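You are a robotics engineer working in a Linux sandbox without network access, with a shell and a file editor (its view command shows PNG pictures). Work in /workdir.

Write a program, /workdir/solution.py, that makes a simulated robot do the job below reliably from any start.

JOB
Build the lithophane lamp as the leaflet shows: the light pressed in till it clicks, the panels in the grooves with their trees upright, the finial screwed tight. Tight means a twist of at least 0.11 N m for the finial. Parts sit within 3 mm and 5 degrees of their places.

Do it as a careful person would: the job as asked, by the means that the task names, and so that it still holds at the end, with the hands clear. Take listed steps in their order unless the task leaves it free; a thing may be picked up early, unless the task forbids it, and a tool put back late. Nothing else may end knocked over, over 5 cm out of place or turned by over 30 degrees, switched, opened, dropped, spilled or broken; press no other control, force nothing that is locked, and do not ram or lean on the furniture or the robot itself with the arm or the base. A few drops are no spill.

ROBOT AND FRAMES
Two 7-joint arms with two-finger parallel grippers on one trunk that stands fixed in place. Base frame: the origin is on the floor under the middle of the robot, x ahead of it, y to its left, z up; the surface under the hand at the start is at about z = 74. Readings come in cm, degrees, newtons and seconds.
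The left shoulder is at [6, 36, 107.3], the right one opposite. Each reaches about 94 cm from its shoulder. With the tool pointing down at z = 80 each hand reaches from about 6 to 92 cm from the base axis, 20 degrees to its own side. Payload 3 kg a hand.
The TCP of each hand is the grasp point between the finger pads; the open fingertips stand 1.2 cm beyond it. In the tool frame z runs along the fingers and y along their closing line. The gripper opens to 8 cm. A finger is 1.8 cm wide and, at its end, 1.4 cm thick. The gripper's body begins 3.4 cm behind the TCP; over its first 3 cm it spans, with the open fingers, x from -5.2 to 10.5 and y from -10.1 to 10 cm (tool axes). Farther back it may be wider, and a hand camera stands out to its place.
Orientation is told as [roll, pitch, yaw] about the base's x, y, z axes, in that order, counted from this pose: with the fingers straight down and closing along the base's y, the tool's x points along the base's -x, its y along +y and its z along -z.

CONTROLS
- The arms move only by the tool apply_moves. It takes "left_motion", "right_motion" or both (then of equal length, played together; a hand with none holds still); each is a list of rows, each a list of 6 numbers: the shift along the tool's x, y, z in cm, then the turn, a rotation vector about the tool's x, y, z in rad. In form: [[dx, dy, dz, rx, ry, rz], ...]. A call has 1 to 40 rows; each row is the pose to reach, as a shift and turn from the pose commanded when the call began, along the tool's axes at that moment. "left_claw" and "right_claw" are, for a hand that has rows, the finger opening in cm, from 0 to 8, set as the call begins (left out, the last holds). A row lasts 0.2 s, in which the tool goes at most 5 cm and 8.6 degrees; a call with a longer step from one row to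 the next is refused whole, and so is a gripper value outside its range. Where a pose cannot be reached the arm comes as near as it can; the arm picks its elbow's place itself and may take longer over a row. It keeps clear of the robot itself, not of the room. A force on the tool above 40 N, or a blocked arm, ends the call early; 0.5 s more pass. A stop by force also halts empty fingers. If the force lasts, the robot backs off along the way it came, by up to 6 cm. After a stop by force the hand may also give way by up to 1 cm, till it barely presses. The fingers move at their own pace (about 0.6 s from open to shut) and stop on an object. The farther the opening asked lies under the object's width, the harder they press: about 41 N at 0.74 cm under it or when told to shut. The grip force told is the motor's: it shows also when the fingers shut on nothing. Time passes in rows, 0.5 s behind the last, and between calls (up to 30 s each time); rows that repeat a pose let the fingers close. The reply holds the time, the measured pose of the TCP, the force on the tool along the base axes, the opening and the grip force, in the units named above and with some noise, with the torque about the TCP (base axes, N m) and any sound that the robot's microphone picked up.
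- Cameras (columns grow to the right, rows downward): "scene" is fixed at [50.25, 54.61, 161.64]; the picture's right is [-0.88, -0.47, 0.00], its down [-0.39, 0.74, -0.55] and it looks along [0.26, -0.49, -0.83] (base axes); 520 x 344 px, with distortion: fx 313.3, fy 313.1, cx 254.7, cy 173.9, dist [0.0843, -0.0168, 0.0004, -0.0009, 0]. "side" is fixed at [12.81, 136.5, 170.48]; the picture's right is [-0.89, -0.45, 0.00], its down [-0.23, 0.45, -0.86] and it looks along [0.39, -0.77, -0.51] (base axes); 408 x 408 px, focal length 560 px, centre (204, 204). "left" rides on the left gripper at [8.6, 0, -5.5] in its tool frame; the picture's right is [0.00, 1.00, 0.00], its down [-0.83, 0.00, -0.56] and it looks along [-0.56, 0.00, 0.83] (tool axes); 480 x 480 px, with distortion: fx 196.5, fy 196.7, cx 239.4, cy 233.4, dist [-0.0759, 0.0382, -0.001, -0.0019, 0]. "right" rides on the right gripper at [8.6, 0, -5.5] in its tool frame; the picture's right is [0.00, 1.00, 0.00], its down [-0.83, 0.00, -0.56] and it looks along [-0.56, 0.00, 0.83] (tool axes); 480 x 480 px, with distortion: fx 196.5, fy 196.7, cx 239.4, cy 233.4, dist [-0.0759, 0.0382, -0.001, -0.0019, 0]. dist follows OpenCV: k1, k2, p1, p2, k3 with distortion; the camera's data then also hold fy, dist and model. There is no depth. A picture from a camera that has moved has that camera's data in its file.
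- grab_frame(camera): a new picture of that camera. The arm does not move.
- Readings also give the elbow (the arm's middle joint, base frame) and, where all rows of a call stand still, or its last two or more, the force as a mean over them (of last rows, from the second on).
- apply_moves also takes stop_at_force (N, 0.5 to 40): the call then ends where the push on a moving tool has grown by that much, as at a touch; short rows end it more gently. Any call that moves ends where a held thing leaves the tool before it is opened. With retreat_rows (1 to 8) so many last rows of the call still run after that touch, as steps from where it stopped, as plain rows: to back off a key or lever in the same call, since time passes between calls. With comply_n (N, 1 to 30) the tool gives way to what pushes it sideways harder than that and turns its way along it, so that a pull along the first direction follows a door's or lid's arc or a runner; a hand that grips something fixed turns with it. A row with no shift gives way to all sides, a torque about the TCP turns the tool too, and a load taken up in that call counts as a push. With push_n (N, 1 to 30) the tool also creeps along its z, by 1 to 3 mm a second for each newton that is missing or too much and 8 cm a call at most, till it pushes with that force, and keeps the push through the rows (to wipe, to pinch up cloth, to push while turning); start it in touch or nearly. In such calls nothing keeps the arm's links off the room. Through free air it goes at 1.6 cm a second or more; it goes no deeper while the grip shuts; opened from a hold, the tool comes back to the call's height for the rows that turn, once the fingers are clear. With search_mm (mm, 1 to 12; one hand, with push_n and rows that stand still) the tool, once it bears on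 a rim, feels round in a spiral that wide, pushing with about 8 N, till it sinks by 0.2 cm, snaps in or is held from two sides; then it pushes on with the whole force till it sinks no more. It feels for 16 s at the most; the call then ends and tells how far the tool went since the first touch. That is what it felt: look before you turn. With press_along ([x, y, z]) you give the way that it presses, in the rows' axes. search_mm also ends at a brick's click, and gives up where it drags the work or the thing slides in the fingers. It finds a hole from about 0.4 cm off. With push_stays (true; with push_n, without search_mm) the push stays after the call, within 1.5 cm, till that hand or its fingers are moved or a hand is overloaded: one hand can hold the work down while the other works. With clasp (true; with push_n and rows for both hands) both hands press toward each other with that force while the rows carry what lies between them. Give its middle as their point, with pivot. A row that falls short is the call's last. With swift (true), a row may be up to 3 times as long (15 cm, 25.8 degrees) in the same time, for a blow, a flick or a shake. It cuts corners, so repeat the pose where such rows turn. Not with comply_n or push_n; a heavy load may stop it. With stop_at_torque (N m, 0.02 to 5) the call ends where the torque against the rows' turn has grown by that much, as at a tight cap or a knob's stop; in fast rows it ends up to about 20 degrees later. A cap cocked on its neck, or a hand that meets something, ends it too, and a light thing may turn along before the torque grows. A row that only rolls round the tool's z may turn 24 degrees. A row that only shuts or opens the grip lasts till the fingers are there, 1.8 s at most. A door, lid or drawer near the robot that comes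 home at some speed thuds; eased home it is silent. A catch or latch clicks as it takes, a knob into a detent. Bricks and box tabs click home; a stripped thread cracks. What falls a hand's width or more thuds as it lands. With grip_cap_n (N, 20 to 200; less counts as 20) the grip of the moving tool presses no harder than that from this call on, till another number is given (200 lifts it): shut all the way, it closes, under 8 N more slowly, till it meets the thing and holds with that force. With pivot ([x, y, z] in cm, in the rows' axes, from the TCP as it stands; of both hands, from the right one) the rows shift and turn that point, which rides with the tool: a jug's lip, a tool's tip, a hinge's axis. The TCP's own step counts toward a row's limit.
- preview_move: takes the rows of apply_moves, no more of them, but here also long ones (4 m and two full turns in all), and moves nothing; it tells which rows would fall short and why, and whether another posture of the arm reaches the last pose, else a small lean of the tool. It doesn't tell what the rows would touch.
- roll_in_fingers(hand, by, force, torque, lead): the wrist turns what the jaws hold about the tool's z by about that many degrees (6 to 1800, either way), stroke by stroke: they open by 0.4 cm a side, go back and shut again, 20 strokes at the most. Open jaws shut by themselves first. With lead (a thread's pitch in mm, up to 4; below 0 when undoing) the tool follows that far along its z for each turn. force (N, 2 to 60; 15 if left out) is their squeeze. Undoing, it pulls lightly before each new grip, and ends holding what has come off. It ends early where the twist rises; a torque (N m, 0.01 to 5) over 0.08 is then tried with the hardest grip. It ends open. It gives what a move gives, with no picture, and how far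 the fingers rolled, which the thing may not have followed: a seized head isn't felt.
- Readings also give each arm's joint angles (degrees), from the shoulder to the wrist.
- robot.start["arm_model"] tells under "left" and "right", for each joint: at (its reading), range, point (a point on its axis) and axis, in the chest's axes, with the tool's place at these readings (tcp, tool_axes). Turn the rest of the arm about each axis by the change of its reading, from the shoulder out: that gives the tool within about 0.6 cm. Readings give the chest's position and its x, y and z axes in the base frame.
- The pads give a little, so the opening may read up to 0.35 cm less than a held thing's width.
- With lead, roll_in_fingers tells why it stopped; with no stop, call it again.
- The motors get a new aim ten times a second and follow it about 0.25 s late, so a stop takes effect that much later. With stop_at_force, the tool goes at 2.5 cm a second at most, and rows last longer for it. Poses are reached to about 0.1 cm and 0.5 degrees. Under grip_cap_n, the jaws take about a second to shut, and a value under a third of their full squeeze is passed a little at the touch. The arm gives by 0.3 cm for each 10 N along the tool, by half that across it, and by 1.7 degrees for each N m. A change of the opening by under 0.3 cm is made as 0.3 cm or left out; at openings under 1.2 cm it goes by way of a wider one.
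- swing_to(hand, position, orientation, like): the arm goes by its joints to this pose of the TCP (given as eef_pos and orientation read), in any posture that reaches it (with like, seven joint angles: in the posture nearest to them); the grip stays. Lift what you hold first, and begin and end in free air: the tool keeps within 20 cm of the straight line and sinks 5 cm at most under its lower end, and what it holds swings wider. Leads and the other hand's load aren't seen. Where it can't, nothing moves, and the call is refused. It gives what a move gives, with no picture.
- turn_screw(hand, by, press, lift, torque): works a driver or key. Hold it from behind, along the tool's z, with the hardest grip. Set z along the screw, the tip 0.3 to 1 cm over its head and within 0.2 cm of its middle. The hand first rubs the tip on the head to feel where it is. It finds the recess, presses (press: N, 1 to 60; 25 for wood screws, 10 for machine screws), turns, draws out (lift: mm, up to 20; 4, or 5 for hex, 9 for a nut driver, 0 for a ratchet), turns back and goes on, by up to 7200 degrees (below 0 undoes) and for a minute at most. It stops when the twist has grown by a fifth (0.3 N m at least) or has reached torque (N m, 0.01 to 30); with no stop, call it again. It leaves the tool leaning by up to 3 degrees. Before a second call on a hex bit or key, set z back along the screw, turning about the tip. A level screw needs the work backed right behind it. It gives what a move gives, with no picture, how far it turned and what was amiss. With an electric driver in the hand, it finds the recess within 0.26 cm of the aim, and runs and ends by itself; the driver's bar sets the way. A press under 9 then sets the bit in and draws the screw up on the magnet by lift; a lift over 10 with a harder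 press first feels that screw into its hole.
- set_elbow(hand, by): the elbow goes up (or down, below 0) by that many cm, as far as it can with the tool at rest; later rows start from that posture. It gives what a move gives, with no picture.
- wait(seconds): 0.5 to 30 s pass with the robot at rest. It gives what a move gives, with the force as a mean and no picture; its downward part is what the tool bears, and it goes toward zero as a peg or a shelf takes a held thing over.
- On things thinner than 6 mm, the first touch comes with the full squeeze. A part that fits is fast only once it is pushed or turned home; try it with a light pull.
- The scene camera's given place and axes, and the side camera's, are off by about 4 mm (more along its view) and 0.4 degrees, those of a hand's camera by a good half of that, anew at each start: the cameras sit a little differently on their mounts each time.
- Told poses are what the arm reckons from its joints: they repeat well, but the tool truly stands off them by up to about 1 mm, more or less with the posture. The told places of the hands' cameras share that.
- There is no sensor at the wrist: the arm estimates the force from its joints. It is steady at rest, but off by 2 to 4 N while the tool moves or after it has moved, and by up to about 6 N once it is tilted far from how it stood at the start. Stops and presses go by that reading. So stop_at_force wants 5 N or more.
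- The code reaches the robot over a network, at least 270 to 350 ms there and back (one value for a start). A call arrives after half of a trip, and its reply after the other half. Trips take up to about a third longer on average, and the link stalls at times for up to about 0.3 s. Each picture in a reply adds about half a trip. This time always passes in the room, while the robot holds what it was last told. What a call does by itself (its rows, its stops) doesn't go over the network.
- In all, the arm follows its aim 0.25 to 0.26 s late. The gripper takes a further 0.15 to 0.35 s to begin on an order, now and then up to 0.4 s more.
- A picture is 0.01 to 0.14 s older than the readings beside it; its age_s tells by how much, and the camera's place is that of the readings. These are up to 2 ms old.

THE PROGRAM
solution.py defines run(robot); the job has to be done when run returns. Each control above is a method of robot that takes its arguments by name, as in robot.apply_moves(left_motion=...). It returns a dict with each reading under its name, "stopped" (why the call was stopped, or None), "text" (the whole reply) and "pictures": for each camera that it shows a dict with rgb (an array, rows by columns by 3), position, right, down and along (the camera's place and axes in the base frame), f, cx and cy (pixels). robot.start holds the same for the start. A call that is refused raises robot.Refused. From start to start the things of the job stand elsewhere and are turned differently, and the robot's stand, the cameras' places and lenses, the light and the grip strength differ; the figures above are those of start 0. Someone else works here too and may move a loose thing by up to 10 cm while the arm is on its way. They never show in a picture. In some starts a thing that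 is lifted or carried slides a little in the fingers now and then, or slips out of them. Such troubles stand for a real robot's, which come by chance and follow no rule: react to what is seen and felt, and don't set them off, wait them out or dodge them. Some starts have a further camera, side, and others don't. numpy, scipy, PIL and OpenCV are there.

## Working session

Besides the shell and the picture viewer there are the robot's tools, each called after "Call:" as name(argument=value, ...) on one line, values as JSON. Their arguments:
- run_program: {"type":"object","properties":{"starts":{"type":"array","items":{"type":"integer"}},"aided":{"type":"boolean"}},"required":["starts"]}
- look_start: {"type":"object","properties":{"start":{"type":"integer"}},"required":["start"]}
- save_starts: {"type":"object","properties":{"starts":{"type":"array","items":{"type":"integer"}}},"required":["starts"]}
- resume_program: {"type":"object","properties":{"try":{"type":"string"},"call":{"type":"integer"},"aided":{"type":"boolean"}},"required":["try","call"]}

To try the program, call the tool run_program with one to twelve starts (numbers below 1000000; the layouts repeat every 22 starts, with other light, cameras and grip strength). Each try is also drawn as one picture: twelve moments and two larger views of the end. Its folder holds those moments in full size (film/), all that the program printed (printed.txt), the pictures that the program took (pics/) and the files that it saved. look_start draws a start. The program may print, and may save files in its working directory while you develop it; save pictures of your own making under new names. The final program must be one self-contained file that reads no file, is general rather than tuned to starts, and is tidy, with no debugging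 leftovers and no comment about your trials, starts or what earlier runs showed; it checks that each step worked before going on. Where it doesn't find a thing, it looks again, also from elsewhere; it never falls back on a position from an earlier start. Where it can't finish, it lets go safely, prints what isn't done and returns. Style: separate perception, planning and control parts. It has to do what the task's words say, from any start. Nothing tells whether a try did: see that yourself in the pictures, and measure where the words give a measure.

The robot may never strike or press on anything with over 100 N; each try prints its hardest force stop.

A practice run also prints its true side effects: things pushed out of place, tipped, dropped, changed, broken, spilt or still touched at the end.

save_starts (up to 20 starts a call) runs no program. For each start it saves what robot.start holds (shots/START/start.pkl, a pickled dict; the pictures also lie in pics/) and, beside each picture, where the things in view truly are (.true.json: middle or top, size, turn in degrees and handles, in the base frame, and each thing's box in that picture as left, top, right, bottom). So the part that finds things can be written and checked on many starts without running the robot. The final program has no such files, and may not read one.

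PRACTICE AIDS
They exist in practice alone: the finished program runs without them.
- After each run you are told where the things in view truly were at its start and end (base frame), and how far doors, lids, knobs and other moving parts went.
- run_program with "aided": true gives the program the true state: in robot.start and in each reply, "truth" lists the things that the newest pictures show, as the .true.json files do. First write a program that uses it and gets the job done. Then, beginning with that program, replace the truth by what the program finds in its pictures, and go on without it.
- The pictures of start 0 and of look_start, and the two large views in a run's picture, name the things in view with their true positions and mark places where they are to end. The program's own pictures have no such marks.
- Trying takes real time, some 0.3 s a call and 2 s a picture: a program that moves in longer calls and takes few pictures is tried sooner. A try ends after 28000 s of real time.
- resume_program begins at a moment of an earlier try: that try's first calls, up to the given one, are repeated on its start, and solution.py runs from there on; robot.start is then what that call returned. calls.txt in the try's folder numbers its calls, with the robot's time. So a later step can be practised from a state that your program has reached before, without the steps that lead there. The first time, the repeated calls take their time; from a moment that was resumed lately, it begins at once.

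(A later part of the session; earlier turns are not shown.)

```bash
cd /workdir && wc -l src/*.py && cat src/10_geometry.py src/20_shapes.py
```

```text
   99 src/10_geometry.py
  235 src/20_shapes.py
  206 src/30_fit.py
   84 src/40_find.py
   84 src/42_fallen.py
   64 src/45_lamp.py
  119 src/50_plan.py
  114 src/60_control.py
  461 src/70_job.py
 1466 total
import functools
import itertools
import re
import typing

import cv2
import numpy as np
from scipy.spatial import ConvexHull
from scipy.spatial.transform import Rotation

# --------------------------------------------------------------------------------------
# Geometry (cm and degrees; a pose is a 4 x 4 matrix)
# --------------------------------------------------------------------------------------

TOOL_DOWN = np.diag([-1.0, 1.0, -1.0, 1.0])
CORNERS = [(1, 1), (1, -1), (-1, -1), (-1, 1)]
SIDES = [(1, 0), (0, -1), (-1, 0), (0, 1)]


def shift(x=0.0, y=0.0, z=0.0):
    pose = np.eye(4)
    pose[:3, 3] = x, y, z
    return pose


def turn(axes, degrees):
    pose = np.eye(4)
    pose[:3, :3] = Rotation.from_euler(axes, degrees, degrees=True).as_matrix()
    return pose


def upright(position, yaw=0.0):
    return shift(*position) @ turn("z", yaw)


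def raised(pose, by):
    return shift(z=by) @ pose


def at_height(pose, z):
    return raised(pose, z - pose[2, 3])


def from_row(row):
    """The pose for a shift and a rotation vector (rad)."""
    pose = shift(*row[:3])
    pose[:3, :3] = Rotation.from_rotvec(row[3:]).as_matrix()
    return pose


def to_row(pose):
    return np.r_[pose[:3, 3], Rotation.from_matrix(pose[:3, :3]).as_rotvec()]


def swing_to(axis):
    """The least rotation vector that turns z into an axis."""
    return unit(np.cross((0, 0, 1), axis)) * np.arctan2(length(axis[:2]), axis[2])


def relative(frame, pose):
    return np.linalg.solve(frame, pose)


def apply(pose, points):
    return np.asarray(points, float) @ pose[:3, :3].T + pose[:3, 3]


def local(pose, points):
    return (np.asarray(points, float) - pose[:3, 3]) @ pose[:3, :3]


def place(pose):
    return pose[:3, 3].copy()


def heading(vector):
    return float(np.degrees(np.arctan2(vector[1], vector[0])))


def yaw_of(pose):
    return wrap(heading(pose[:3, 1]) - 90)


def lean_of(pose):
    return float(np.degrees(np.arccos(np.clip(pose[2, 2], -1, 1))))


def wrap(angle, period=360.0):
    return (angle + period / 2) % period - period / 2


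def length(vector):
    return np.linalg.norm(vector, axis=-1)


def unit(vector):
    return vector / (length(vector)[..., None] + 1e-12)


# --------------------------------------------------------------------------------------
# The kit: every shape stands on z = 0 with its axis through the origin
# --------------------------------------------------------------------------------------

# Colours as the mean and the scatter of log(R / G), log(G / B) and log(brightness / median).
BROWN = (0.30, 0.27, -0.8), (0.13, 0.16, 1.0)
BLACK = (0.07, 0.13, -1.5), (0.16, 0.20, 0.7)
CREAM = (0.08, 0.21, -0.3), (0.11, 0.12, 1.0)
WHITE = (0.04, 0.16, 0.4), (0.09, 0.16, 0.6)
GOLD = (0.20, 0.80, 0.0), (0.16, 0.30, 1.0)

POST_PITCH = 4.05
MOON_HEIGHT = 6.15
TREE = [[(0, 3.95), (0.37, 2.45)], [(0.27, 2.45), (0.58, 1.63)], [(0.38, 1.63), (0.79, 0.81)],
        [(0.47, 0.81), (1, 0), (0, 0)]]


def rectangle(half_x, half_y, z, x=0.0, y=0.0):
    return [(x + i * half_x, y + j * half_y, z) for i, j in CORNERS]


def circle(radius, z, sides=32):
    angles = np.linspace(0, 2 * np.pi, sides, endpoint=False)
    return [(radius * np.cos(a), radius * np.sin(a), z) for a in angles]


def hull(points):
    """The bounding planes of a convex solid."""
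    return np.unique(ConvexHull(points).equations.round(6), axis=0)


class Shape:
    """A part as sampled edges, turned surfaces and the convex solids that hide things."""

    SPACING = 0.25

    def __init__(self, name, height=0.0, symmetry=0, colour=None):
        self.name, self.height, self.symmetry, self.colour = name, height, symmetry, colour
        self.edges = np.zeros((0, 6))
        self.profile = np.zeros((0, 4))
        self.solids = []

    def _samples(self, start, end):
        start, span = np.array(start, float), np.subtract(end, start)
        count = max(1, round(length(span) / self.SPACING))
        return [np.r_[start + span * (k + 0.5) / count, unit(span)] for k in range(count)]

    def line(self, *points):
        for start, end in zip(points, points[1:]):
            self.edges = np.vstack([self.edges, self._samples(start, end)])

    def loop(self, points):
        self.line(*points, points[0])

    def solid(self, points):
        self.solids.append(hull(points))

    def block(self, lower, upper):
        self.solid(lower + upper)
        self.loop(lower)
        self.loop(upper)
        for pair in zip(lower, upper):
            self.line(*pair)

    def turned(self, *profile):
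        for start, end in zip(profile, profile[1:]):
            self.profile = np.vstack([self.profile, self._samples(start, end)])
            self.solid(circle(*start, 16) + circle(*end, 16))

    def inside(self):
        """A few points well within the outline."""
        return 0.55 * self.edges[::len(self.edges) // 16, :3] + 0.45 * np.array([0, 0, self.height / 2])

    def outline(self, eye):
        """Edge points and their directions, with the contours of turned surfaces from eye."""
        r, z, dr, dz = self.profile.T
        cosine = (r + dr / dz * (eye[2] - z)) / max(length(eye[:2]), 1e-6)
        rows = [self.edges]
        for side in (-1, 1):
            angle = np.arctan2(eye[1], eye[0]) + side * np.arccos(np.clip(cosine, -1, 1))
            c, s = np.cos(angle), np.sin(angle)
            rows.append(np.c_[r * c, r * s, z, dr * c, dr * s, dz][abs(cosine) < 1])
        rows = np.vstack(rows)
        return rows[:, :3], rows[:, 3:]


def base_shape():
    shape = Shape("base", 2.4, 90, BROWN)
    deck, socket, pocket, notch, top = 5.5, 1.05, 3.4, 2.6, shape.height
    shape.block(rectangle(5.6, 5.6, 0), rectangle(5.6, 5.6, 1.2))
    shape.loop(rectangle(deck, deck, top))
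    shape.loop(circle(2.45, 1.8))
    shape.loop(circle(2.75, 1.8))
    near, far = POST_PITCH - socket, POST_PITCH + socket
    walls = [(far, deck, -deck, deck), (pocket, deck, -near, near),
             (notch, deck, notch, near), (notch, deck, -near, -notch)]
    for angle in (0, 90, 180, 270):
        quarter = turn("z", angle)
        shape.loop(apply(quarter, rectangle(socket, socket, top, POST_PITCH, POST_PITCH)))
        shape.line(*apply(quarter, [(notch, -notch, top), (pocket, -notch, top),
                                    (pocket, notch, top), (notch, notch, top)]))
        for x0, x1, y0, y1 in walls:
            shape.solid(apply(quarter, list(itertools.product((x0, x1), (y0, y1), (1.1, top)))))
    return shape


def light_shape():
    shape = Shape("light", 2.0, 0, WHITE)
    shape.turned((2.3, 0), (2.3, 1.9))
    for radius, z in ((2.3, 0), (2.3, 1.9), (1.9, 2.0)):
        shape.loop(circle(radius, z))
    return shape


def post_shape():
    shape = Shape("post", 10.0, 90, BLACK)
    for i, j in CORNERS:
        foot, neck, top = ([(i * x, j * y, z) for x, y in ((groove, 0.9), (0.9, 0.9), (0.9, groove), (groove, groove))]
                           for groove, z in ((0.2, 0), (0.2, 9.5), (0.3, 10)))
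        shape.solid(foot + neck + top)
        shape.line(*foot[:3])
        shape.loop(top)
        for corner in range(3):
            shape.line(foot[corner], neck[corner], top[corner])
    shape.loop(rectangle(0.3, 0.3, 10))
    shape.solid(rectangle(0.3, 0.3, 0) + rectangle(0.3, 0.3, 10))
    return shape


def panel_shape():
    shape = Shape("panel", 8.0, 180, CREAM)
    shape.block(rectangle(0.15, 3.55, 0), rectangle(0.15, 3.55, 8))
    for x in (-0.15, 0.15):
        shape.line((x, -3, 3), (x, -3, 7.63), (x, 3, 7.63), (x, 3, 3))
        shape.loop([(x, y, MOON_HEIGHT + z) for y, z, _ in circle(0.94, 0, 24)])
        for trunk, size in ((-1.92, 0.77), (0, 1), (1.92, 0.77)):
            for side, bough in itertools.product((-1, 1), TREE):
                shape.line(*[(x, trunk + side * size * y, 0.95 + size * z) for y, z in bough])
    return shape


def roof_shape():
    shape = Shape("roof", 4.7, 90, BROWN)
    shape.solid(rectangle(5.3, 5.3, 0) + rectangle(5.3, 5.3, 1))
    shape.block(rectangle(5.63, 5.63, 1), rectangle(1.3, 1.3, 2.35))
    shape.block(rectangle(1.3, 1.3, 2.35), rectangle(1.3, 1.3, 3.8))
    shape.turned((0.36, 3.8), (0.36, 4.7))
    shape.loop(circle(0.36, 3.8, 12))
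    return shape


def finial_shape():
    shape = Shape("finial", 3.1, 0, GOLD)
    shape.turned((1.24, 0), (1.24, 1.25), (0.62, 1.72), (0.81, 2.35), (0.16, 3.15))
    for radius, z in ((1.24, 0), (1.24, 1.25), (0.81, 2.35)):
        shape.loop(circle(radius, z, 24))
    return shape


def hand_shape(gap):
    """The gripper as its own camera sees it, a little oversize."""
    shape = Shape("hand")
    shape.solid(rectangle(1.5, 11, -3.3) + rectangle(1.5, 11, -9))
    for side in (-1, 1):
        middle = side * (gap / 2 + 0.7)
        shape.solid(rectangle(1.05, 0.85, 1.35, 0, middle) + rectangle(1.05, 0.95, -0.9, 0, middle))
        shape.solid(rectangle(1.1, 0.6, -0.3, 0, middle + side * 0.6)
                    + rectangle(1.3, 1.5, -3.6, 0, middle + side * 2.6))
    return shape


BASE, LIGHT, POST = base_shape(), light_shape(), post_shape()
PANEL, ROOF, FINIAL = panel_shape(), roof_shape(), finial_shape()


class Part:
    """A shape at a pose. support is the share of its visible edges that the pictures bear out."""

    def __init__(self, shape, pose):
        self.shape, self.pose, self.support = shape, pose, 0.0

    def point(self, x=0.0, y=0.0, z=0.0):
        return apply(self.pose, (x, y, z))

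    def hides(self, points, eye):
        """Which of the points lie behind or inside this part, as seen from eye."""
        start = local(self.pose, points)
        ray = local(self.pose, eye) - start
        hidden = np.zeros(len(start), bool)
        for planes in self.shape.solids:
            rate = ray @ planes[:, :3].T + 1e-12
            crossing = -(start @ planes[:, :3].T + planes[:, 3] + 0.02) / rate
            enter = np.where(rate < 0, crossing, 0).max(axis=1, initial=0)
            leave = np.where(rate > 0, crossing, 1).min(axis=1, initial=1)
            hidden |= enter < leave
        return hidden


def joined(parts):
    """Several parts as one, at the pose of the first."""
    shape = Shape("lamp", symmetry=90)
    for part in parts:
        pose, edges = relative(parts[0].pose, part.pose), part.shape.edges
        shape.edges = np.vstack([shape.edges, np.c_[apply(pose, edges[:, :3]), edges[:, 3:] @ pose[:3, :3].T]])
        shape.solids += [planes @ np.linalg.inv(pose) for planes in part.shape.solids]
    return Part(shape, parts[0].pose)


def slab(top):
    """Hides what lies below a height, as the slots of the rack do."""
    shape = Shape("slab")
    shape.solid(rectangle(200, 200, 0) + rectangle(200, 200, top))
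    return Part(shape, np.eye(4))


class Handling(typing.NamedTuple):
    grip: float  # height of the TCP over the part's foot
    opening: float  # of the fingers on their way to the part
    width: float  # of the part between the fingers
    seat: float  # height of the seated part's foot over that of the base
    depth: float  # from where the part enters its seat down to where it sits
    enough: float  # how far it has to be in before it is let go
    rim: float  # height over the base's foot that the fingertips stay above


HANDLING = {LIGHT: Handling(2.0, 6.5, 4.5, 1.2, 0.6, -0.3, 2.4),
            POST: Handling(8.8, 4.0, 1.8, 1.2, 1.2, 0.6, 2.4),
            PANEL: Handling(7.5, 8.0, 7.1, 2.4, 8.8, 3.5, 11.2),
            ROOF: Handling(3.7, 5.0, 2.6, 10.5, 0.7, 0.4, 11.2),
            FINIAL: Handling(1.45, 4.5, 2.45, 14.3, 0.9, -0.3, 14.3)}
TABLE = 74.0
BOARD = TABLE + 0.6
RACK = slab(TABLE + 2.4)
```

```bash
cd /workdir && cat src/30_fit.py src/40_find.py
```

```text
# --------------------------------------------------------------------------------------
# Perception
# --------------------------------------------------------------------------------------

EDGE_DIRECTIONS = 12
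NO_SHIFT = np.zeros((1, 3))


def spread(x, y, z, roll, pitch, yaw):
    """How far a pose may be off, along and about its own axes."""
    return np.r_[x, y, z, np.radians([roll, pitch, yaw])] + 1e-5


def sample(image, pixels):
    pixels = np.atleast_2d(pixels[..., 0]), np.atleast_2d(pixels[..., 1])
    return cv2.remap(image, *np.float32(pixels), cv2.INTER_CUBIC, borderMode=cv2.BORDER_REPLICATE)


def clarity(step, brightness):
    """From 0 for grain to 1 for a plain edge."""
    return step ** 2 / (step ** 2 + (0.04 * (brightness + 60)) ** 2)


class Mount:
    """How a hand camera truly sits, in the axes of its told pose."""

    def __init__(self):
        self.pose, self.known = np.eye(4), False


class View:
    """One picture from a hand camera."""

    def __init__(self, picture, mount, hand):
        self.mount, self.hand = mount, hand
        self.told = shift(*picture["position"])
        axes = np.transpose([picture[axis] for axis in ("right", "down", "along")])
        self.told[:3, :3] = Rotation.from_matrix(axes).as_matrix()
        self.focal = np.array([picture["f"], picture.get("fy", picture["f"])])
        self.centre = np.array([picture["cx"], picture["cy"]])
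        self.distortion = picture.get("dist", np.zeros(5))
        self.image = cv2.GaussianBlur(np.asarray(picture["rgb"], np.float32), (0, 0), 0.6)
        self.size = np.array(self.image.shape[1::-1])

    @property
    def pose(self):
        return self.told @ self.mount.pose

    def project(self, points):
        x, y, depth = np.moveaxis(local(self.pose, points), -1, 0)
        x, y = x / np.maximum(depth, 0.1), y / np.maximum(depth, 0.1)
        k1, k2, p1, p2, k3 = self.distortion
        r2 = np.minimum(x * x + y * y, 4)
        gain = 1 + r2 * (k1 + r2 * (k2 + r2 * k3))
        bent = [x * gain + 2 * p1 * x * y + p2 * (r2 + 2 * x * x),
                y * gain + 2 * p2 * x * y + p1 * (r2 + 2 * y * y)]
        return np.stack(bent, -1) * self.focal + self.centre

    def rates(self, points):
        """Pixels that each point moves for a centimetre along each base axis."""
        return (self.project(points[:, None] + 0.01 * np.eye(3)) - self.project(points)[:, None]) / 0.01

    def shows(self, points, parts=()):
        """Which points are in the frame and hidden neither by the hand nor by the parts."""
        pixels = self.project(points)
        shown = np.all((pixels > 5) & (pixels < self.size - 6), axis=-1)
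        for part in [self.hand, *parts]:
            shown[shown] = ~part.hides(points[shown], place(self.pose))
        return shown

    def edges(self, part, others=()):
        """The part's visible edge points, their normals in the picture and their weights."""
        points, directions = part.shape.outline(local(part.pose, place(self.pose)))
        ahead, points = apply(part.pose, points + 0.01 * directions), apply(part.pose, points)
        tangents = (self.project(ahead) - self.project(points)) / 0.01
        shown = self.shows(points, {part, *others})
        weights = np.minimum(length(tangents) * Shape.SPACING / 3, 1)
        return points[shown], unit(tangents[shown])[:, ::-1] * (1, -1), weights[shown]

    def edge_maps(self):
        """For each direction, how much more edge there is at a pixel than round it."""
        brightness = length(self.image)
        maps = []
        for angle in np.arange(EDGE_DIRECTIONS) * np.pi / EDGE_DIRECTIONS:
            y, x = np.mgrid[-4:5, -4:5]
            across, along = x * np.cos(angle) + y * np.sin(angle), y * np.cos(angle) - x * np.sin(angle)
            kernel = across * np.exp(-across ** 2 - along ** 2 / 8)
            step = length(cv2.filter2D(self.image, -1, kernel / np.sum(kernel * across)))
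            maps.append(step)
        maps = np.array(maps)
        maps = clarity(maps, brightness) * (maps / (maps.max(axis=0) + 1e-6)) ** 4
        return np.array([cv2.GaussianBlur(m, (0, 0), 0.6) - cv2.GaussianBlur(m, (0, 0), 4) for m in maps])

    def wide_maps(self):
        """The same for an edge that may be two pixels and one direction off."""
        maps = np.max([np.roll(self.edge_maps, k, axis=0) * (1 - 0.2 * abs(k)) for k in (-1, 0, 1)], axis=0)
        maps = [cv2.dilate(m, np.ones((3, 3))) for m in maps]
        return np.array([cv2.GaussianBlur(m, (0, 0), 1) - cv2.GaussianBlur(m, (0, 0), 8) for m in maps])

    def _cells(self, pixels):
        cells = np.clip(pixels + 0.5, 0, self.size - 1).astype(int)
        return cells[..., 1], cells[..., 0]

    def evidence(self, pixels, normals, wide=False):
        bins = np.round(np.arctan2(normals[:, 1], normals[:, 0]) / np.pi * EDGE_DIRECTIONS).astype(int)
        return (self.wide_maps if wide else self.edge_maps)[(bins % EDGE_DIRECTIONS, *self._cells(pixels))]

    def hues(self):
        red, green, blue = np.moveaxis(np.log(self.image + 8), -1, 0)
        brightness = length(self.image) + 1
        return np.dstack([red - green, green - blue, np.log(brightness / np.median(brightness))])

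    def likeness(self, points, colour):
        """From 0 to 1, how much the picture has this colour at each point."""
        return np.exp(-0.5 * length((self.hues[self._cells(self.project(points))] - colour[0]) / colour[1]) ** 2)

    def best_slide(self, pixels, normals, weights, reach):
        """The shift of a whole outline, by up to reach pixels, that meets the most edges."""
        slides = np.mgrid[-reach:reach + 1, -reach:reach + 1].reshape(2, -1).T
        scores = self.evidence(pixels + slides[:, None], normals) @ weights
        return slides[np.argmax(scores * (1 - 0.2 * (length(slides) / reach) ** 2))]

    def match(self, pixels, normals):
        """The offset from each pixel to the nearest edge along its normal, and that edge's clarity."""
        offsets = np.arange(-3.5, 3.6, 0.5)
        across = pixels[:, None] + normals[:, None] * offsets[:, None]
        along = normals[:, None, ::-1] * (1, -1)
        colours = np.mean([sample(self.image, across + along * k) for k in range(-2, 3)], axis=0)
        light = np.maximum(colours, 0) ** 1.4
        step = length(light[:, 2:] - light[:, :-2])
        before, middle, after, offsets = step[:, :-2], step[:, 1:-1], step[:, 2:], offsets[2:-2]
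        clear = clarity(length(colours[:, 3:-1] - colours[:, 1:-3]), length(colours[:, 2:-2]))
        clear *= (middle >= before) & (middle > after)
        best = np.arange(len(pixels)), np.argmax(clear * np.exp(-(offsets / 2) ** 2), axis=1)
        peak = 0.25 * (after - before)[best] / np.maximum((2 * middle - before - after)[best], 1e-6)
        return offsets[best[1]] + np.clip(peak, -0.25, 0.25), clear[best]


def edge_scores(views, part, shifts=NO_SHIFT, others=(), most=1000, way=None):
    """How well the pictures bear out the part's edges, for each shift of it.

    With a way, only the edges that cross it count.
    """
    total, weight = np.zeros(len(shifts)), 10.0
    for view in views:
        points, normals, weights = view.edges(part, others)
        if way is not None:
            weights = weights * np.sum(unit(way @ view.rates(points)) * normals, axis=1) ** 2
        stride = len(points) // most + 1
        pixels = view.project(points[::stride] + shifts[:, None])
        total += view.evidence(pixels, normals[::stride]) @ weights[::stride] * stride
        weight += weights[::stride].sum() * stride
    return total / weight


def colour_scores(views, part, shifts=NO_SHIFT):
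    """How well the pictures bear out the part's colour, for each shift of it."""
    points = apply(part.pose, part.shape.inside()) + shifts[:, None]
    total, weight = 0.0, 3.0
    for view in views:
        shown = view.shows(points)
        total += np.sum(view.likeness(points, part.shape.colour) * shown, axis=1)
        weight += shown.sum(axis=1)
    return total / weight


def fit(views, free, others=(), reach=0):
    """Moves parts and camera mounts until the model edges lie on the edges in the pictures.

    free maps each Part or Mount to its spread about the pose that it has now; the outlines
    may be off by up to reach pixels to begin with.
    """
    parts = [item for item in free if isinstance(item, Part)]
    slots = {item: slice(6 * k, 6 * k + 6) for k, item in enumerate(free)}
    priors = {item: item.pose for item in free}
    stiffness = np.concatenate(list(free.values())) ** -2.0
    for search, tolerance in ((reach, 2), (reach, 2), (reach // 2, 2), (0, 1.5), (0, 1.2), (0, 1), (0, 1), (0, 1)):
        normal = np.diag(stiffness)
        pull = -stiffness * np.concatenate([to_row(relative(priors[item], item.pose)) for item in free])
        for part in parts:
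            for view in views:
                points, normals, weights = view.edges(part, [*parts, *others])
                if not len(points):
                    continue
                pixels = view.project(points)
                slide = view.best_slide(pixels, normals, weights, search) if search else np.zeros(2)
                offset, clear = view.match(pixels + slide, normals)
                weights = weights * clear / (1 + (offset / tolerance) ** 2) ** 2
                gradient = np.einsum("nij,nj->ni", view.rates(points), normals)
                jacobian = np.zeros((len(points), len(stiffness)))
                for item, frame, sign in ((part, part.pose, 1), (view.mount, view.pose, -1)):
                    if item in slots:
                        push = sign * gradient @ frame[:3, :3]
                        jacobian[:, slots[item]] = np.c_[push, np.cross(local(frame, points), push)]
                normal += jacobian.T @ (jacobian * weights[:, None])
                pull += jacobian.T @ ((offset + normals @ slide) * weights)
        step = np.linalg.solve(normal, pull)
        for item, slot in slots.items():
            item.pose = item.pose @ from_row(step[slot])
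    for part in parts:
        part.support = edge_scores(views, part, others=[*parts, *others])[0]


def grid(low, high, step):
    """Level shifts that cover a rectangle."""
    return np.mgrid[low[0]:high[0] + 1e-6:step, low[1]:high[1] + 1e-6:step, 0:1].reshape(3, -1).T


def square(radius, step):
    return grid((-radius, -radius), (radius, radius), step)


def search(views, shape, height, low, high, others=(), count=4):
    """The likeliest parts of this shape that stand at a height within a rectangle, best first."""
    spots = grid(low, high, 1.2)
    colours = colour_scores(views, Part(shape, shift(z=height)), spots)
    chosen = np.argsort(-colours)[:900]
    chosen = chosen[colours[chosen] > max(0.2, 0.6 * colours.max())]
    fine = grid((-0.45, -0.45), (0.45, 0.45), 0.3)
    blocks = spots[chosen] // 7.2
    width = length(shape.edges[:, :2]).max()
    candidates = []
    for block in np.unique(blocks, axis=0):
        members = chosen[np.all(blocks == block, axis=1)]
        middle = spots[members].mean(axis=0)
        shifts = (spots[members, None] + fine - middle).reshape(-1, 3)
        for yaw in np.arange(0, shape.symmetry or 1, min(15, 40 / width)):
            part = Part(shape, upright(middle + (0, 0, height), yaw))
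            scores = edge_scores(views, part, shifts, others, most=100).reshape(len(members), -1)
            candidates += [(row.max() * (0.5 + colours[member]), *(spots[member] + fine[row.argmax()])[:2], yaw)
                           for member, row in zip(members, scores)]
    found, tried = [], []
    for _, x, y, yaw in sorted(candidates, reverse=True):
        if len(found) < count and all(length(spot - (x, y)) > 2.2 for spot in tried):
            part = Part(shape, upright((x, y, height), yaw))
            found.append(part if relocate(views, part, 1.0, 0.02, others) else None)
            tried += [np.array([x, y]), part.point()[:2]]
    return [part for part in found if part]


def picture_contrast(views, panel):
    """How much brighter than the sky the moon is, and how much darker the treetops are."""
    moon = [(y, MOON_HEIGHT) for y in (-0.5, 0.5, -1.4, 1.4)]
    trees = [(y, 2.9) for y in (-1, 1, 0, 0)]
    ratios = []
    for view in views:
        x = 0.15 * np.sign(local(panel.pose, place(view.pose))[0])
        for spots in (moon, trees):
            points = apply(panel.pose, [(x, y, z) for y, z in spots])
            if view.shows(points).all():
                levels = np.log(length(sample(view.image, view.project(points))[0]) + 10)
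                ratios.append(min(levels[:2] - levels[2:]))
    return np.median(ratios) if ratios else 0.0


def looks_right(views, part):
    """Whether the part's colour is there, and a panel's picture the right way up."""
    return colour_scores(views, part)[0] > 0.25 and (part.shape is not PANEL or picture_contrast(views, part) > 0.02)


def is_seen(views, part):
    return part.support > 0.12 and looks_right(views, part)


def snap(views, part, shifts, yaws=(0,), others=()):
    """Moves a part by that shift and yaw at which its edges are borne out best."""
    trials = [Part(part.shape, part.pose @ turn("z", yaw)) for yaw in yaws]
    scores = np.array([edge_scores(views, trial, shifts, others, most=200) for trial in trials])
    trial, best = np.unravel_index(scores.argmax(), scores.shape)
    part.pose = shift(*shifts[best]) @ trials[trial].pose


def slide(views, part, low, high, others=()):
    """Moves a part along its axis, by low to high, to where its edges are borne out best."""
    way = part.pose[:3, 2]
    shifts = np.arange(low, high, 0.04)[:, None] * way
    part.pose = shift(*shifts[edge_scores(views, part, shifts, others, way=way).argmax()]) @ part.pose


def relocate(views, part, radius, height_spread, others=()):
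    """Fits a standing part within a radius of its last place; tells whether it is there."""
    yaws = range(-42, 43, 7) if part.shape is POST else range(-6, 7, 3) if part.shape.symmetry else [0]
    snap(views, part, square(radius, 0.1), yaws, others)
    fit(views, {part: spread(0.2, 0.2, height_spread, 0.2, 0.2, 5 if part.shape.symmetry else 0)}, others)
    return is_seen(views, part)
```

```bash
cd /workdir && cat src/42_fallen.py src/45_lamp.py src/50_plan.py
```

```text
def directions(count, lowest):
    """Unit vectors spread evenly over the sphere, from straight up down to a height."""
    k = np.arange(count) + 0.5
    z, angle = 1 - (1 - lowest) * k / count, k * np.pi * (3 - np.sqrt(5))
    return np.c_[np.sqrt(1 - z * z)[:, None] * np.c_[np.cos(angle), np.sin(angle)], z]


def attitudes(shape, step=7.5):
    """All ways that a shape can be turned, from upright to a little past lying."""
    for axis in directions(round(27000 / step ** 2), -0.3):
        swing = from_row(np.r_[0, 0, 0, swing_to(axis)])
        for spin in np.arange(0, shape.symmetry or 1, step * 4 / length(shape.edges[:, :2]).max()):
            yield swing @ turn("z", spin) @ shift(z=-shape.height / 2)


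class Volume:
    """For each cell of the space round a spot, how well the pictures bear out an edge or a colour there."""

    CELL, RADIUS, MARGIN, LEVELS = 0.3, 18.0, 6.0, 13
    WAYS = directions(50, 0)

    def __init__(self, views, spot, colour, others):
        self.corner = np.r_[spot[:2] - self.RADIUS, TABLE - 0.3]
        self.size = np.round(np.array([2 * self.RADIUS, 2 * self.RADIUS, 15.5]) / self.CELL).astype(int)
        cells = self.corner + np.indices(self.size).reshape(3, -1).T * self.CELL
        layers = np.zeros((len(self.WAYS) + 1, len(cells)), np.float32)
        for view in views:
            pixels, rates = view.project(cells), view.rates(cells)
            for layer, way in zip(layers, self.WAYS):
                layer += view.evidence(pixels, (way @ rates)[:, ::-1] * (1, -1), wide=True)
            layers[-1] += view.likeness(cells, colour)
        for part in others:
            extent, inside = part.shape.edges[:, :3], local(part.pose, cells)
            layers[:, np.all((inside > extent.min(axis=0) - 0.5) & (inside < extent.max(axis=0) + 0.5), axis=1)] = -0.2
        self.layers = layers.reshape(-1, *self.size).transpose(0, 3, 1, 2).copy() / len(views)

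    def best_place(self, shape, attitude):
        """The best score of a shape that rests on or a little over the table, so turned, and its pose there."""
        edges = shape.edges[np.linspace(0, len(shape.edges) - 1, 70).astype(int)]
        points = apply(attitude, np.vstack([edges[:, :3], shape.inside()]))
        ways = abs(edges[:, 3:] @ attitude[:3, :3].T @ self.WAYS.T).argmax(axis=1)
        lift = np.array([self.MARGIN, self.MARGIN, -apply(attitude, shape.edges[:, :3])[:, 2].min()])
        span = self.size[0] - round(2 * self.MARGIN / self.CELL)
        sums = np.zeros((2, self.LEVELS, span, span), np.float32)
        for way, (x, y, z) in itertools.zip_longest(ways, np.round((points + lift) / self.CELL).astype(int), fillvalue=-1):
            sums[int(way < 0)] += self.layers[way, z:z + self.LEVELS, x:x + span, y:y + span]
        scores = sums[0] / len(ways) * (0.5 + sums[1] / (len(points) - len(ways)))
        z, x, y = np.unravel_index(scores.argmax(), scores.shape)
        return scores.max(), shift(*self.corner + lift + np.array([x, y, z]) * self.CELL) @ attitude


def settle(views, part, others, shakes):
    """Fits a part that may lie any way, shaking it out of poor fits; tells whether it is there."""
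    middle = shift(z=part.shape.height / 2)
    play = spread(0.25, 0.25, 0.25, 4, 4, 16 if part.shape is POST else 4 if part.shape.symmetry else 0)
    shaker = np.random.default_rng(0)
    part.support = -1
    for shake in range(shakes + 1):
        trial = Part(part.shape, part.pose @ middle @ from_row(shaker.normal(0, play) * bool(shake)) @ np.linalg.inv(middle))
        fit(views, {trial: 1.5 * play}, others, 4)
        slide(views, trial, -1.5, 1.5, others)
        fit(views, {trial: play}, others)
        if trial.support > part.support:
            part.pose, part.support = trial.pose, trial.support
    return is_seen(views, part)


def search_fallen(views, shape, spot, others):
    """The parts of this shape that stand, lean or lie near the spot where one fell, best first."""
    volume = Volume(views, spot, shape.colour, others)
    candidates = sorted((volume.best_place(shape, attitude) for attitude in attitudes(shape)), key=lambda c: -c[0])
    tried, found = [], []
    for _, pose in candidates[:2000]:
        part = Part(shape, pose)
        ends = apply(pose, [(0, 0, 0), (0, 0, shape.height)])
        if len(tried) < 12 and all(length(ends - other).max() > 1.2 for other in tried) and looks_right(views, part):
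            tried.append(ends)
            if shape is POST and lean_of(pose) > 75 and length(ends[1] - spot) < length(ends[0] - spot):
                part.pose = pose @ shift(z=shape.height) @ turn("x", 180)  # a post topples away from its foot
            if settle(views, part, others, 2):
                found.append(part)
    return sorted(found, key=lambda part: -part.support)


class Lamp:
    """The base and what has been built onto it, in that order."""

    def __init__(self):
        self.parts = []

    @property
    def base(self):
        return self.parts[0]

    def count(self, shape):
        return sum(part.shape is shape for part in self.parts)

    def covers(self, point):
        return bool(self.parts) and abs(local(self.base.pose, point)[:2]).max() < 6

    def move_to(self, pose):
        change = pose @ np.linalg.inv(self.base.pose)
        for part in self.parts:
            part.pose = change @ part.pose

    def track(self, views, radius, others=(), mounts=()):
        """Fits the lamp near its last place, and with it any camera mounts; tells whether it is there."""
        whole = joined(self.parts)
        if radius > 2:
            snap(views, whole, square(radius, 0.3), range(-45, 46, 4), others)
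            radius = 1
        snap(views[:2], whole, square(radius, 0.1), np.arange(-8 * radius, 8 * radius + 1, 2), others)
        free = {mount: spread(0.2, 0.2, 0.35, 0.25, 0.25, 0.25) for mount in mounts}
        fit(views, {whole: spread(0.5, 0.5, 0.05, 0.1, 0.1, 3), **free}, others, 14 if mounts else 0)
        if min(edge_scores([view], whole, others=others)[0] for view in views) < 0.125:
            return False
        self.move_to(whole.pose)
        return True

    def refine(self, views):
        """Fits each built part within the play of its seat."""
        fit(views, {part: spread(0.1, 0.1, 0.1, 0.7, 0.7, 2 if part.shape.symmetry else 0) for part in self.parts[1:]},
            [self.base])

    def seat_of(self, shape, spot):
        """Where a part belongs."""
        x, y = spot
        return self.base.pose @ upright((x * POST_PITCH, y * POST_PITCH, HANDLING[shape].seat), 90 * (y != 0))

    def free_spots(self, shape, point):
        """The seats for a shape that are still empty, those farthest from a point first, above all sideways."""
        spots = {POST: CORNERS, PANEL: SIDES}.get(shape, [(0, 0)])
        seats = {spot: place(self.seat_of(shape, spot)) for spot in spots}
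        taken = [part.point() for part in self.parts if part.shape is shape]
        return sorted((spot for spot in spots if all(length(foot - seats[spot]) > 2 for foot in taken)),
                      key=lambda spot: -length((seats[spot] - point) * (1, 1.5, 0)))

    def entry_of(self, shape, spot):
        """Where a part enters its seat, going by the parts that guide it as they stand."""
        entry = raised(self.seat_of(shape, spot), HANDLING[shape].depth)
        kind, count = {PANEL: (POST, 2), ROOF: (POST, 4), FINIAL: (ROOF, 1)}.get(shape, (None, 0))
        tops = sorted((part.point(z=kind.height) for part in self.parts if part.shape is kind),
                      key=lambda top: length(top - place(entry)))
        if tops:
            entry[:2, 3] = np.mean(tops[:count], axis=0)[:2]
        return entry


# --------------------------------------------------------------------------------------
# Planning
# --------------------------------------------------------------------------------------

SHOULDER = {"left": np.array([6.0, 36.0, 107.3]), "right": np.array([6.0, -36.0, 107.3])}
OUTWARD = {"left": 1, "right": -1}
ELBOW_RISE = np.array([0.0, 0.0, 25.0])
ARM_LENGTH = 70.5
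ROW_TURN = 7.5
TRAVEL_HEIGHT = TABLE + 22.5
MIDDLE = 4.0
CAMERA_PLACE = np.array([8.6, 0.0, -5.5])
CAMERA_AXIS = np.array([-0.56, 0.0, 0.83])


def tool_pose(position, yaw=0.0, tilt=0.0):
    """Fingers down and the camera on the robot's side; tilt swings the fingers outward."""
    return upright(position, yaw) @ turn("y", -tilt) @ TOOL_DOWN


def bearing(side, position):
    return heading(position - SHOULDER[side])


def nearer_side(position, sides=SHOULDER):
    return min(sides, key=lambda side: length(position - SHOULDER[side]))


def wrist_roll(side, pose):
    """About how far the last joint stands from the middle of its range."""
    return wrap(heading(local(pose, SHOULDER[side] + ELBOW_RISE)) + 45 * OUTWARD[side])


def reachable(side, pose):
    x, y, z = local(pose, SHOULDER[side])
    outward = pose[:2, 2] @ unit((place(pose) - SHOULDER[side])[:2])
    return np.hypot(np.hypot(x, y) - 8.8, z + 20.7) < ARM_LENGTH and abs(wrist_roll(side, pose)) < 155 and outward < 0.68


def straight_path(side, start, goal, step):
    """Poses from start to goal, one for each row, turning the way that the wrist allows."""
    change = relative(start, goal)
    rolls = wrist_roll(side, start), wrist_roll(side, goal)

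    def poses(count):
        for share in np.arange(1, count + 1) / count:
            pose = start @ from_row(share * np.r_[place(change), swing_to(change[:3, 2])])
            yield pose @ turn("z", wrist_roll(side, pose) - np.interp(share, (0, 1), rolls))

    fastest = 10 * max(length(to_row(relative(*pair))[3:]) for pair in itertools.pairwise([start, *poses(10)]))
    return list(poses(int(max(length(place(change)) / step, np.degrees(fastest) / ROW_TURN)) + 1))


def viewpoint(target, yaw, distance, tilt=0.0):
    """The tool pose that aims the hand camera at a point."""
    return tool_pose(target, yaw, tilt) @ shift(*-(CAMERA_PLACE + distance * CAMERA_AXIS))


def clearance(pose, opening, obstacles):
    """The least distance from the gripper to the edges of some parts, and from its body to the boards."""
    points = local(pose, np.vstack([(0, 0, 0), *(apply(part.pose, part.shape.edges[:, :3]) for part in obstacles)]))
    points[:, 1] = abs(points[:, 1])
    boxes = [((-5.2, -10.1, -40), (10.5, 10.1, -3.4)),
             ((-1.2, 0, -3.4), (1.2, opening / 2 + 3.5, -1.0)),
             ((-0.9, 0, -1.0), (0.9, opening / 2 + 1.4, 1.2))]
    lowest = apply(pose, list(itertools.product(*zip(*boxes[0]))))[:, 2].min()
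    return min(lowest - BOARD, *(length(points - np.clip(points, low, high)).min() for low, high in boxes))


def best_pose(options, opening, obstacles):
    """Of some (side, tool pose), the one that is clear of things, near to plumb and easy to reach."""
    rated = []
    for side, pose in options:
        room = min(clearance(pose, opening, obstacles), 1.5)
        off_line = abs(wrist_roll(side, pose) - 35 * OUTWARD[side])
        cost = lean_of(pose @ TOOL_DOWN) / 10 + off_line / 90 + length(place(pose) - SHOULDER[side]) / 10
        if room > 0.05:
            rated.append((cost - 3 * room, side, pose))
    return min(rated, key=lambda option: option[0])[1:] if rated else None


def approaches(frames, top):
    """For each arm and frame, the tool pose there that is nearest to plumb and can be lifted to a height.

    The camera never comes far under the frame's own horizon, so that a lying part can be stood up.
    """
    for side, frame in itertools.product(SHOULDER, frames):
        poses = [frame @ tool_pose((0, 0, 0), tilt=tilt) for tilt in range(-84, 53, 4)]
        for pose in sorted(poses, key=lambda pose: pose[2, 2]):
            if pose[2, 2] < -0.6 and reachable(side, pose) and reachable(side, at_height(pose, top)):
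                yield side, pose
                break


def grip_frames(part):
    """A part's poses with y along each line that the fingers can close on; they push a leaning post up along it."""
    frames = [part.pose @ turn("z", yaw) for yaw in symmetric_yaws(part.shape)]
    if part.shape is POST and lean_of(part.pose) < 30:
        return [frame @ turn("x", -heading(frame[2, 2:0:-1])) for frame in frames]
    return frames


def way_out(frame):
    """The direction in which a part is lifted, and against which the fingers come to it."""
    return frame[:3, 2] if lean_of(frame) < 45 else unit((0, 0, 1) - frame[2, 1] * frame[:3, 1])


def symmetric_yaws(shape):
    return range(0, 360, shape.symmetry or 15)


def squared(part, pose):
    """The same pose of a symmetric part, told so that its y axis lies nearest to that of another pose."""
    change = yaw_of(relative(part.pose, pose))
    if part.shape.symmetry:
        change -= wrap(change, part.shape.symmetry)
    return part.pose @ turn("z", change)
```

```bash
cd /workdir && cat src/60_control.py
```

```text
# --------------------------------------------------------------------------------------
# Control
# --------------------------------------------------------------------------------------

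class Trouble(Exception):
    """A step did not go as planned."""


class Slipped(Trouble):
    """The held part has left the fingers."""


class LampMoved(Trouble):
    """The lamp does not stand where it was last seen."""


class Link:
    """The robot, its latest readings, and whether the last catch that was heard took or let go."""

    def __init__(self, robot):
        self.robot, self.readings, self.latched = robot, dict(robot.start), False

    def call(self, control, **arguments):
        try:
            reply = getattr(self.robot, control)(**arguments)
        except self.robot.Refused as refusal:
            raise Trouble(f"the robot refused: {refusal}") from refusal
        self.readings.update(reply)
        for sound in re.findall("snap|click|pop", str(reply.get("heard"))):
            self.latched = sound != "pop"
        return reply


class Arm:
    """One arm with its gripper and camera. aim is the pose that it was last told to hold."""

    def __init__(self, link, side):
        self.link, self.side, self.mount = link, side, Mount()
        self.aim = self.pose

    def reading(self, name):
        return np.array(self.link.readings[f"{self.side}_{name}"])

    @property
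    def pose(self):
        return shift(*self.reading("eef_pos")) @ turn("xyz", self.reading("orientation")) @ TOOL_DOWN

    @property
    def gap(self):
        return float(self.reading("finger_gap"))

    @property
    def force(self):
        return length(self.reading("force"))

    def look(self):
        picture = self.link.call("grab_frame", camera=self.side)["pictures"][self.side]
        return View(picture, self.mount, Part(hand_shape(self.gap), self.pose))

    def _play(self, poses, claw=None, **options):
        """Sends one call; tells whether it ran to its end rather than to a touch."""
        options[f"{self.side}_motion"] = [to_row(relative(self.aim, pose)).round(5).tolist() for pose in poses]
        if claw is not None:
            options[f"{self.side}_claw"] = claw
        stopped = self.link.call("apply_moves", **options)["stopped"]
        error = to_row(relative(poses[-1], self.pose))
        if self.force > 8 and not stopped:
            self.aim = poses[-1]
        elif stopped or length(error[:3]) > 0.45 or length(error[3:]) > 0.02:
            self.aim = self.pose
        elif not np.allclose(self.aim, poses[-1]):
            self.aim = poses[-1] @ from_row(error / 3)
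        if stopped and "left the tool" in stopped:
            raise Slipped("the part slipped out of the fingers")
        if stopped and "stop_at_force" not in options:
            raise Trouble(f"the {self.side} hand met something")
        return not stopped

    def move(self, *goals, step=3.5, **options):
        poses = [self.aim]
        for goal in goals:
            poses += straight_path(self.side, poses[-1], goal, step) + [goal]
        return all(self._play(poses[k:k + 21], **options) for k in range(1, len(poses), 21))

    def set_fingers(self, opening):
        self._play([self.aim] * 5, claw=opening)

    def feel(self, goal, step=0.3, force=6):
        """Moves slowly until it touches something; tells whether it came through without."""
        return self.move(goal, step=step, stop_at_force=force)

    def travel(self, goal, **options):
        """Goes up, across above everything on the table, and down."""
        height = max(TRAVEL_HEIGHT, min(goal[2, 3], self.aim[2, 3]))
        over = [at_height(pose, max(height, pose[2, 3])) for pose in (self.aim, goal)]
        self.move(*over, goal, **options)

    def roll(self, degrees, torque):
        """Screws what is between the fingers down; tells whether it came to resist."""
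        reply = self.link.call("roll_in_fingers", hand=self.side, by=degrees, force=15, torque=torque, lead=1.25)
        self.aim = self.pose
        return bool(reply["stopped"])

    def twist(self, degrees):
        """Turns what is between the fingers a little, lets go, and tells the twist that it held against."""
        self.set_fingers(0)
        self._play([self.aim @ turn("z", angle) for angle in np.linspace(0, degrees, 12)])
        self.link.call("wait", seconds=1)
        loaded = self.reading("torque")[2]
        self.set_fingers(4)
        self.link.call("wait", seconds=1)
        return loaded - self.reading("torque")[2]
```

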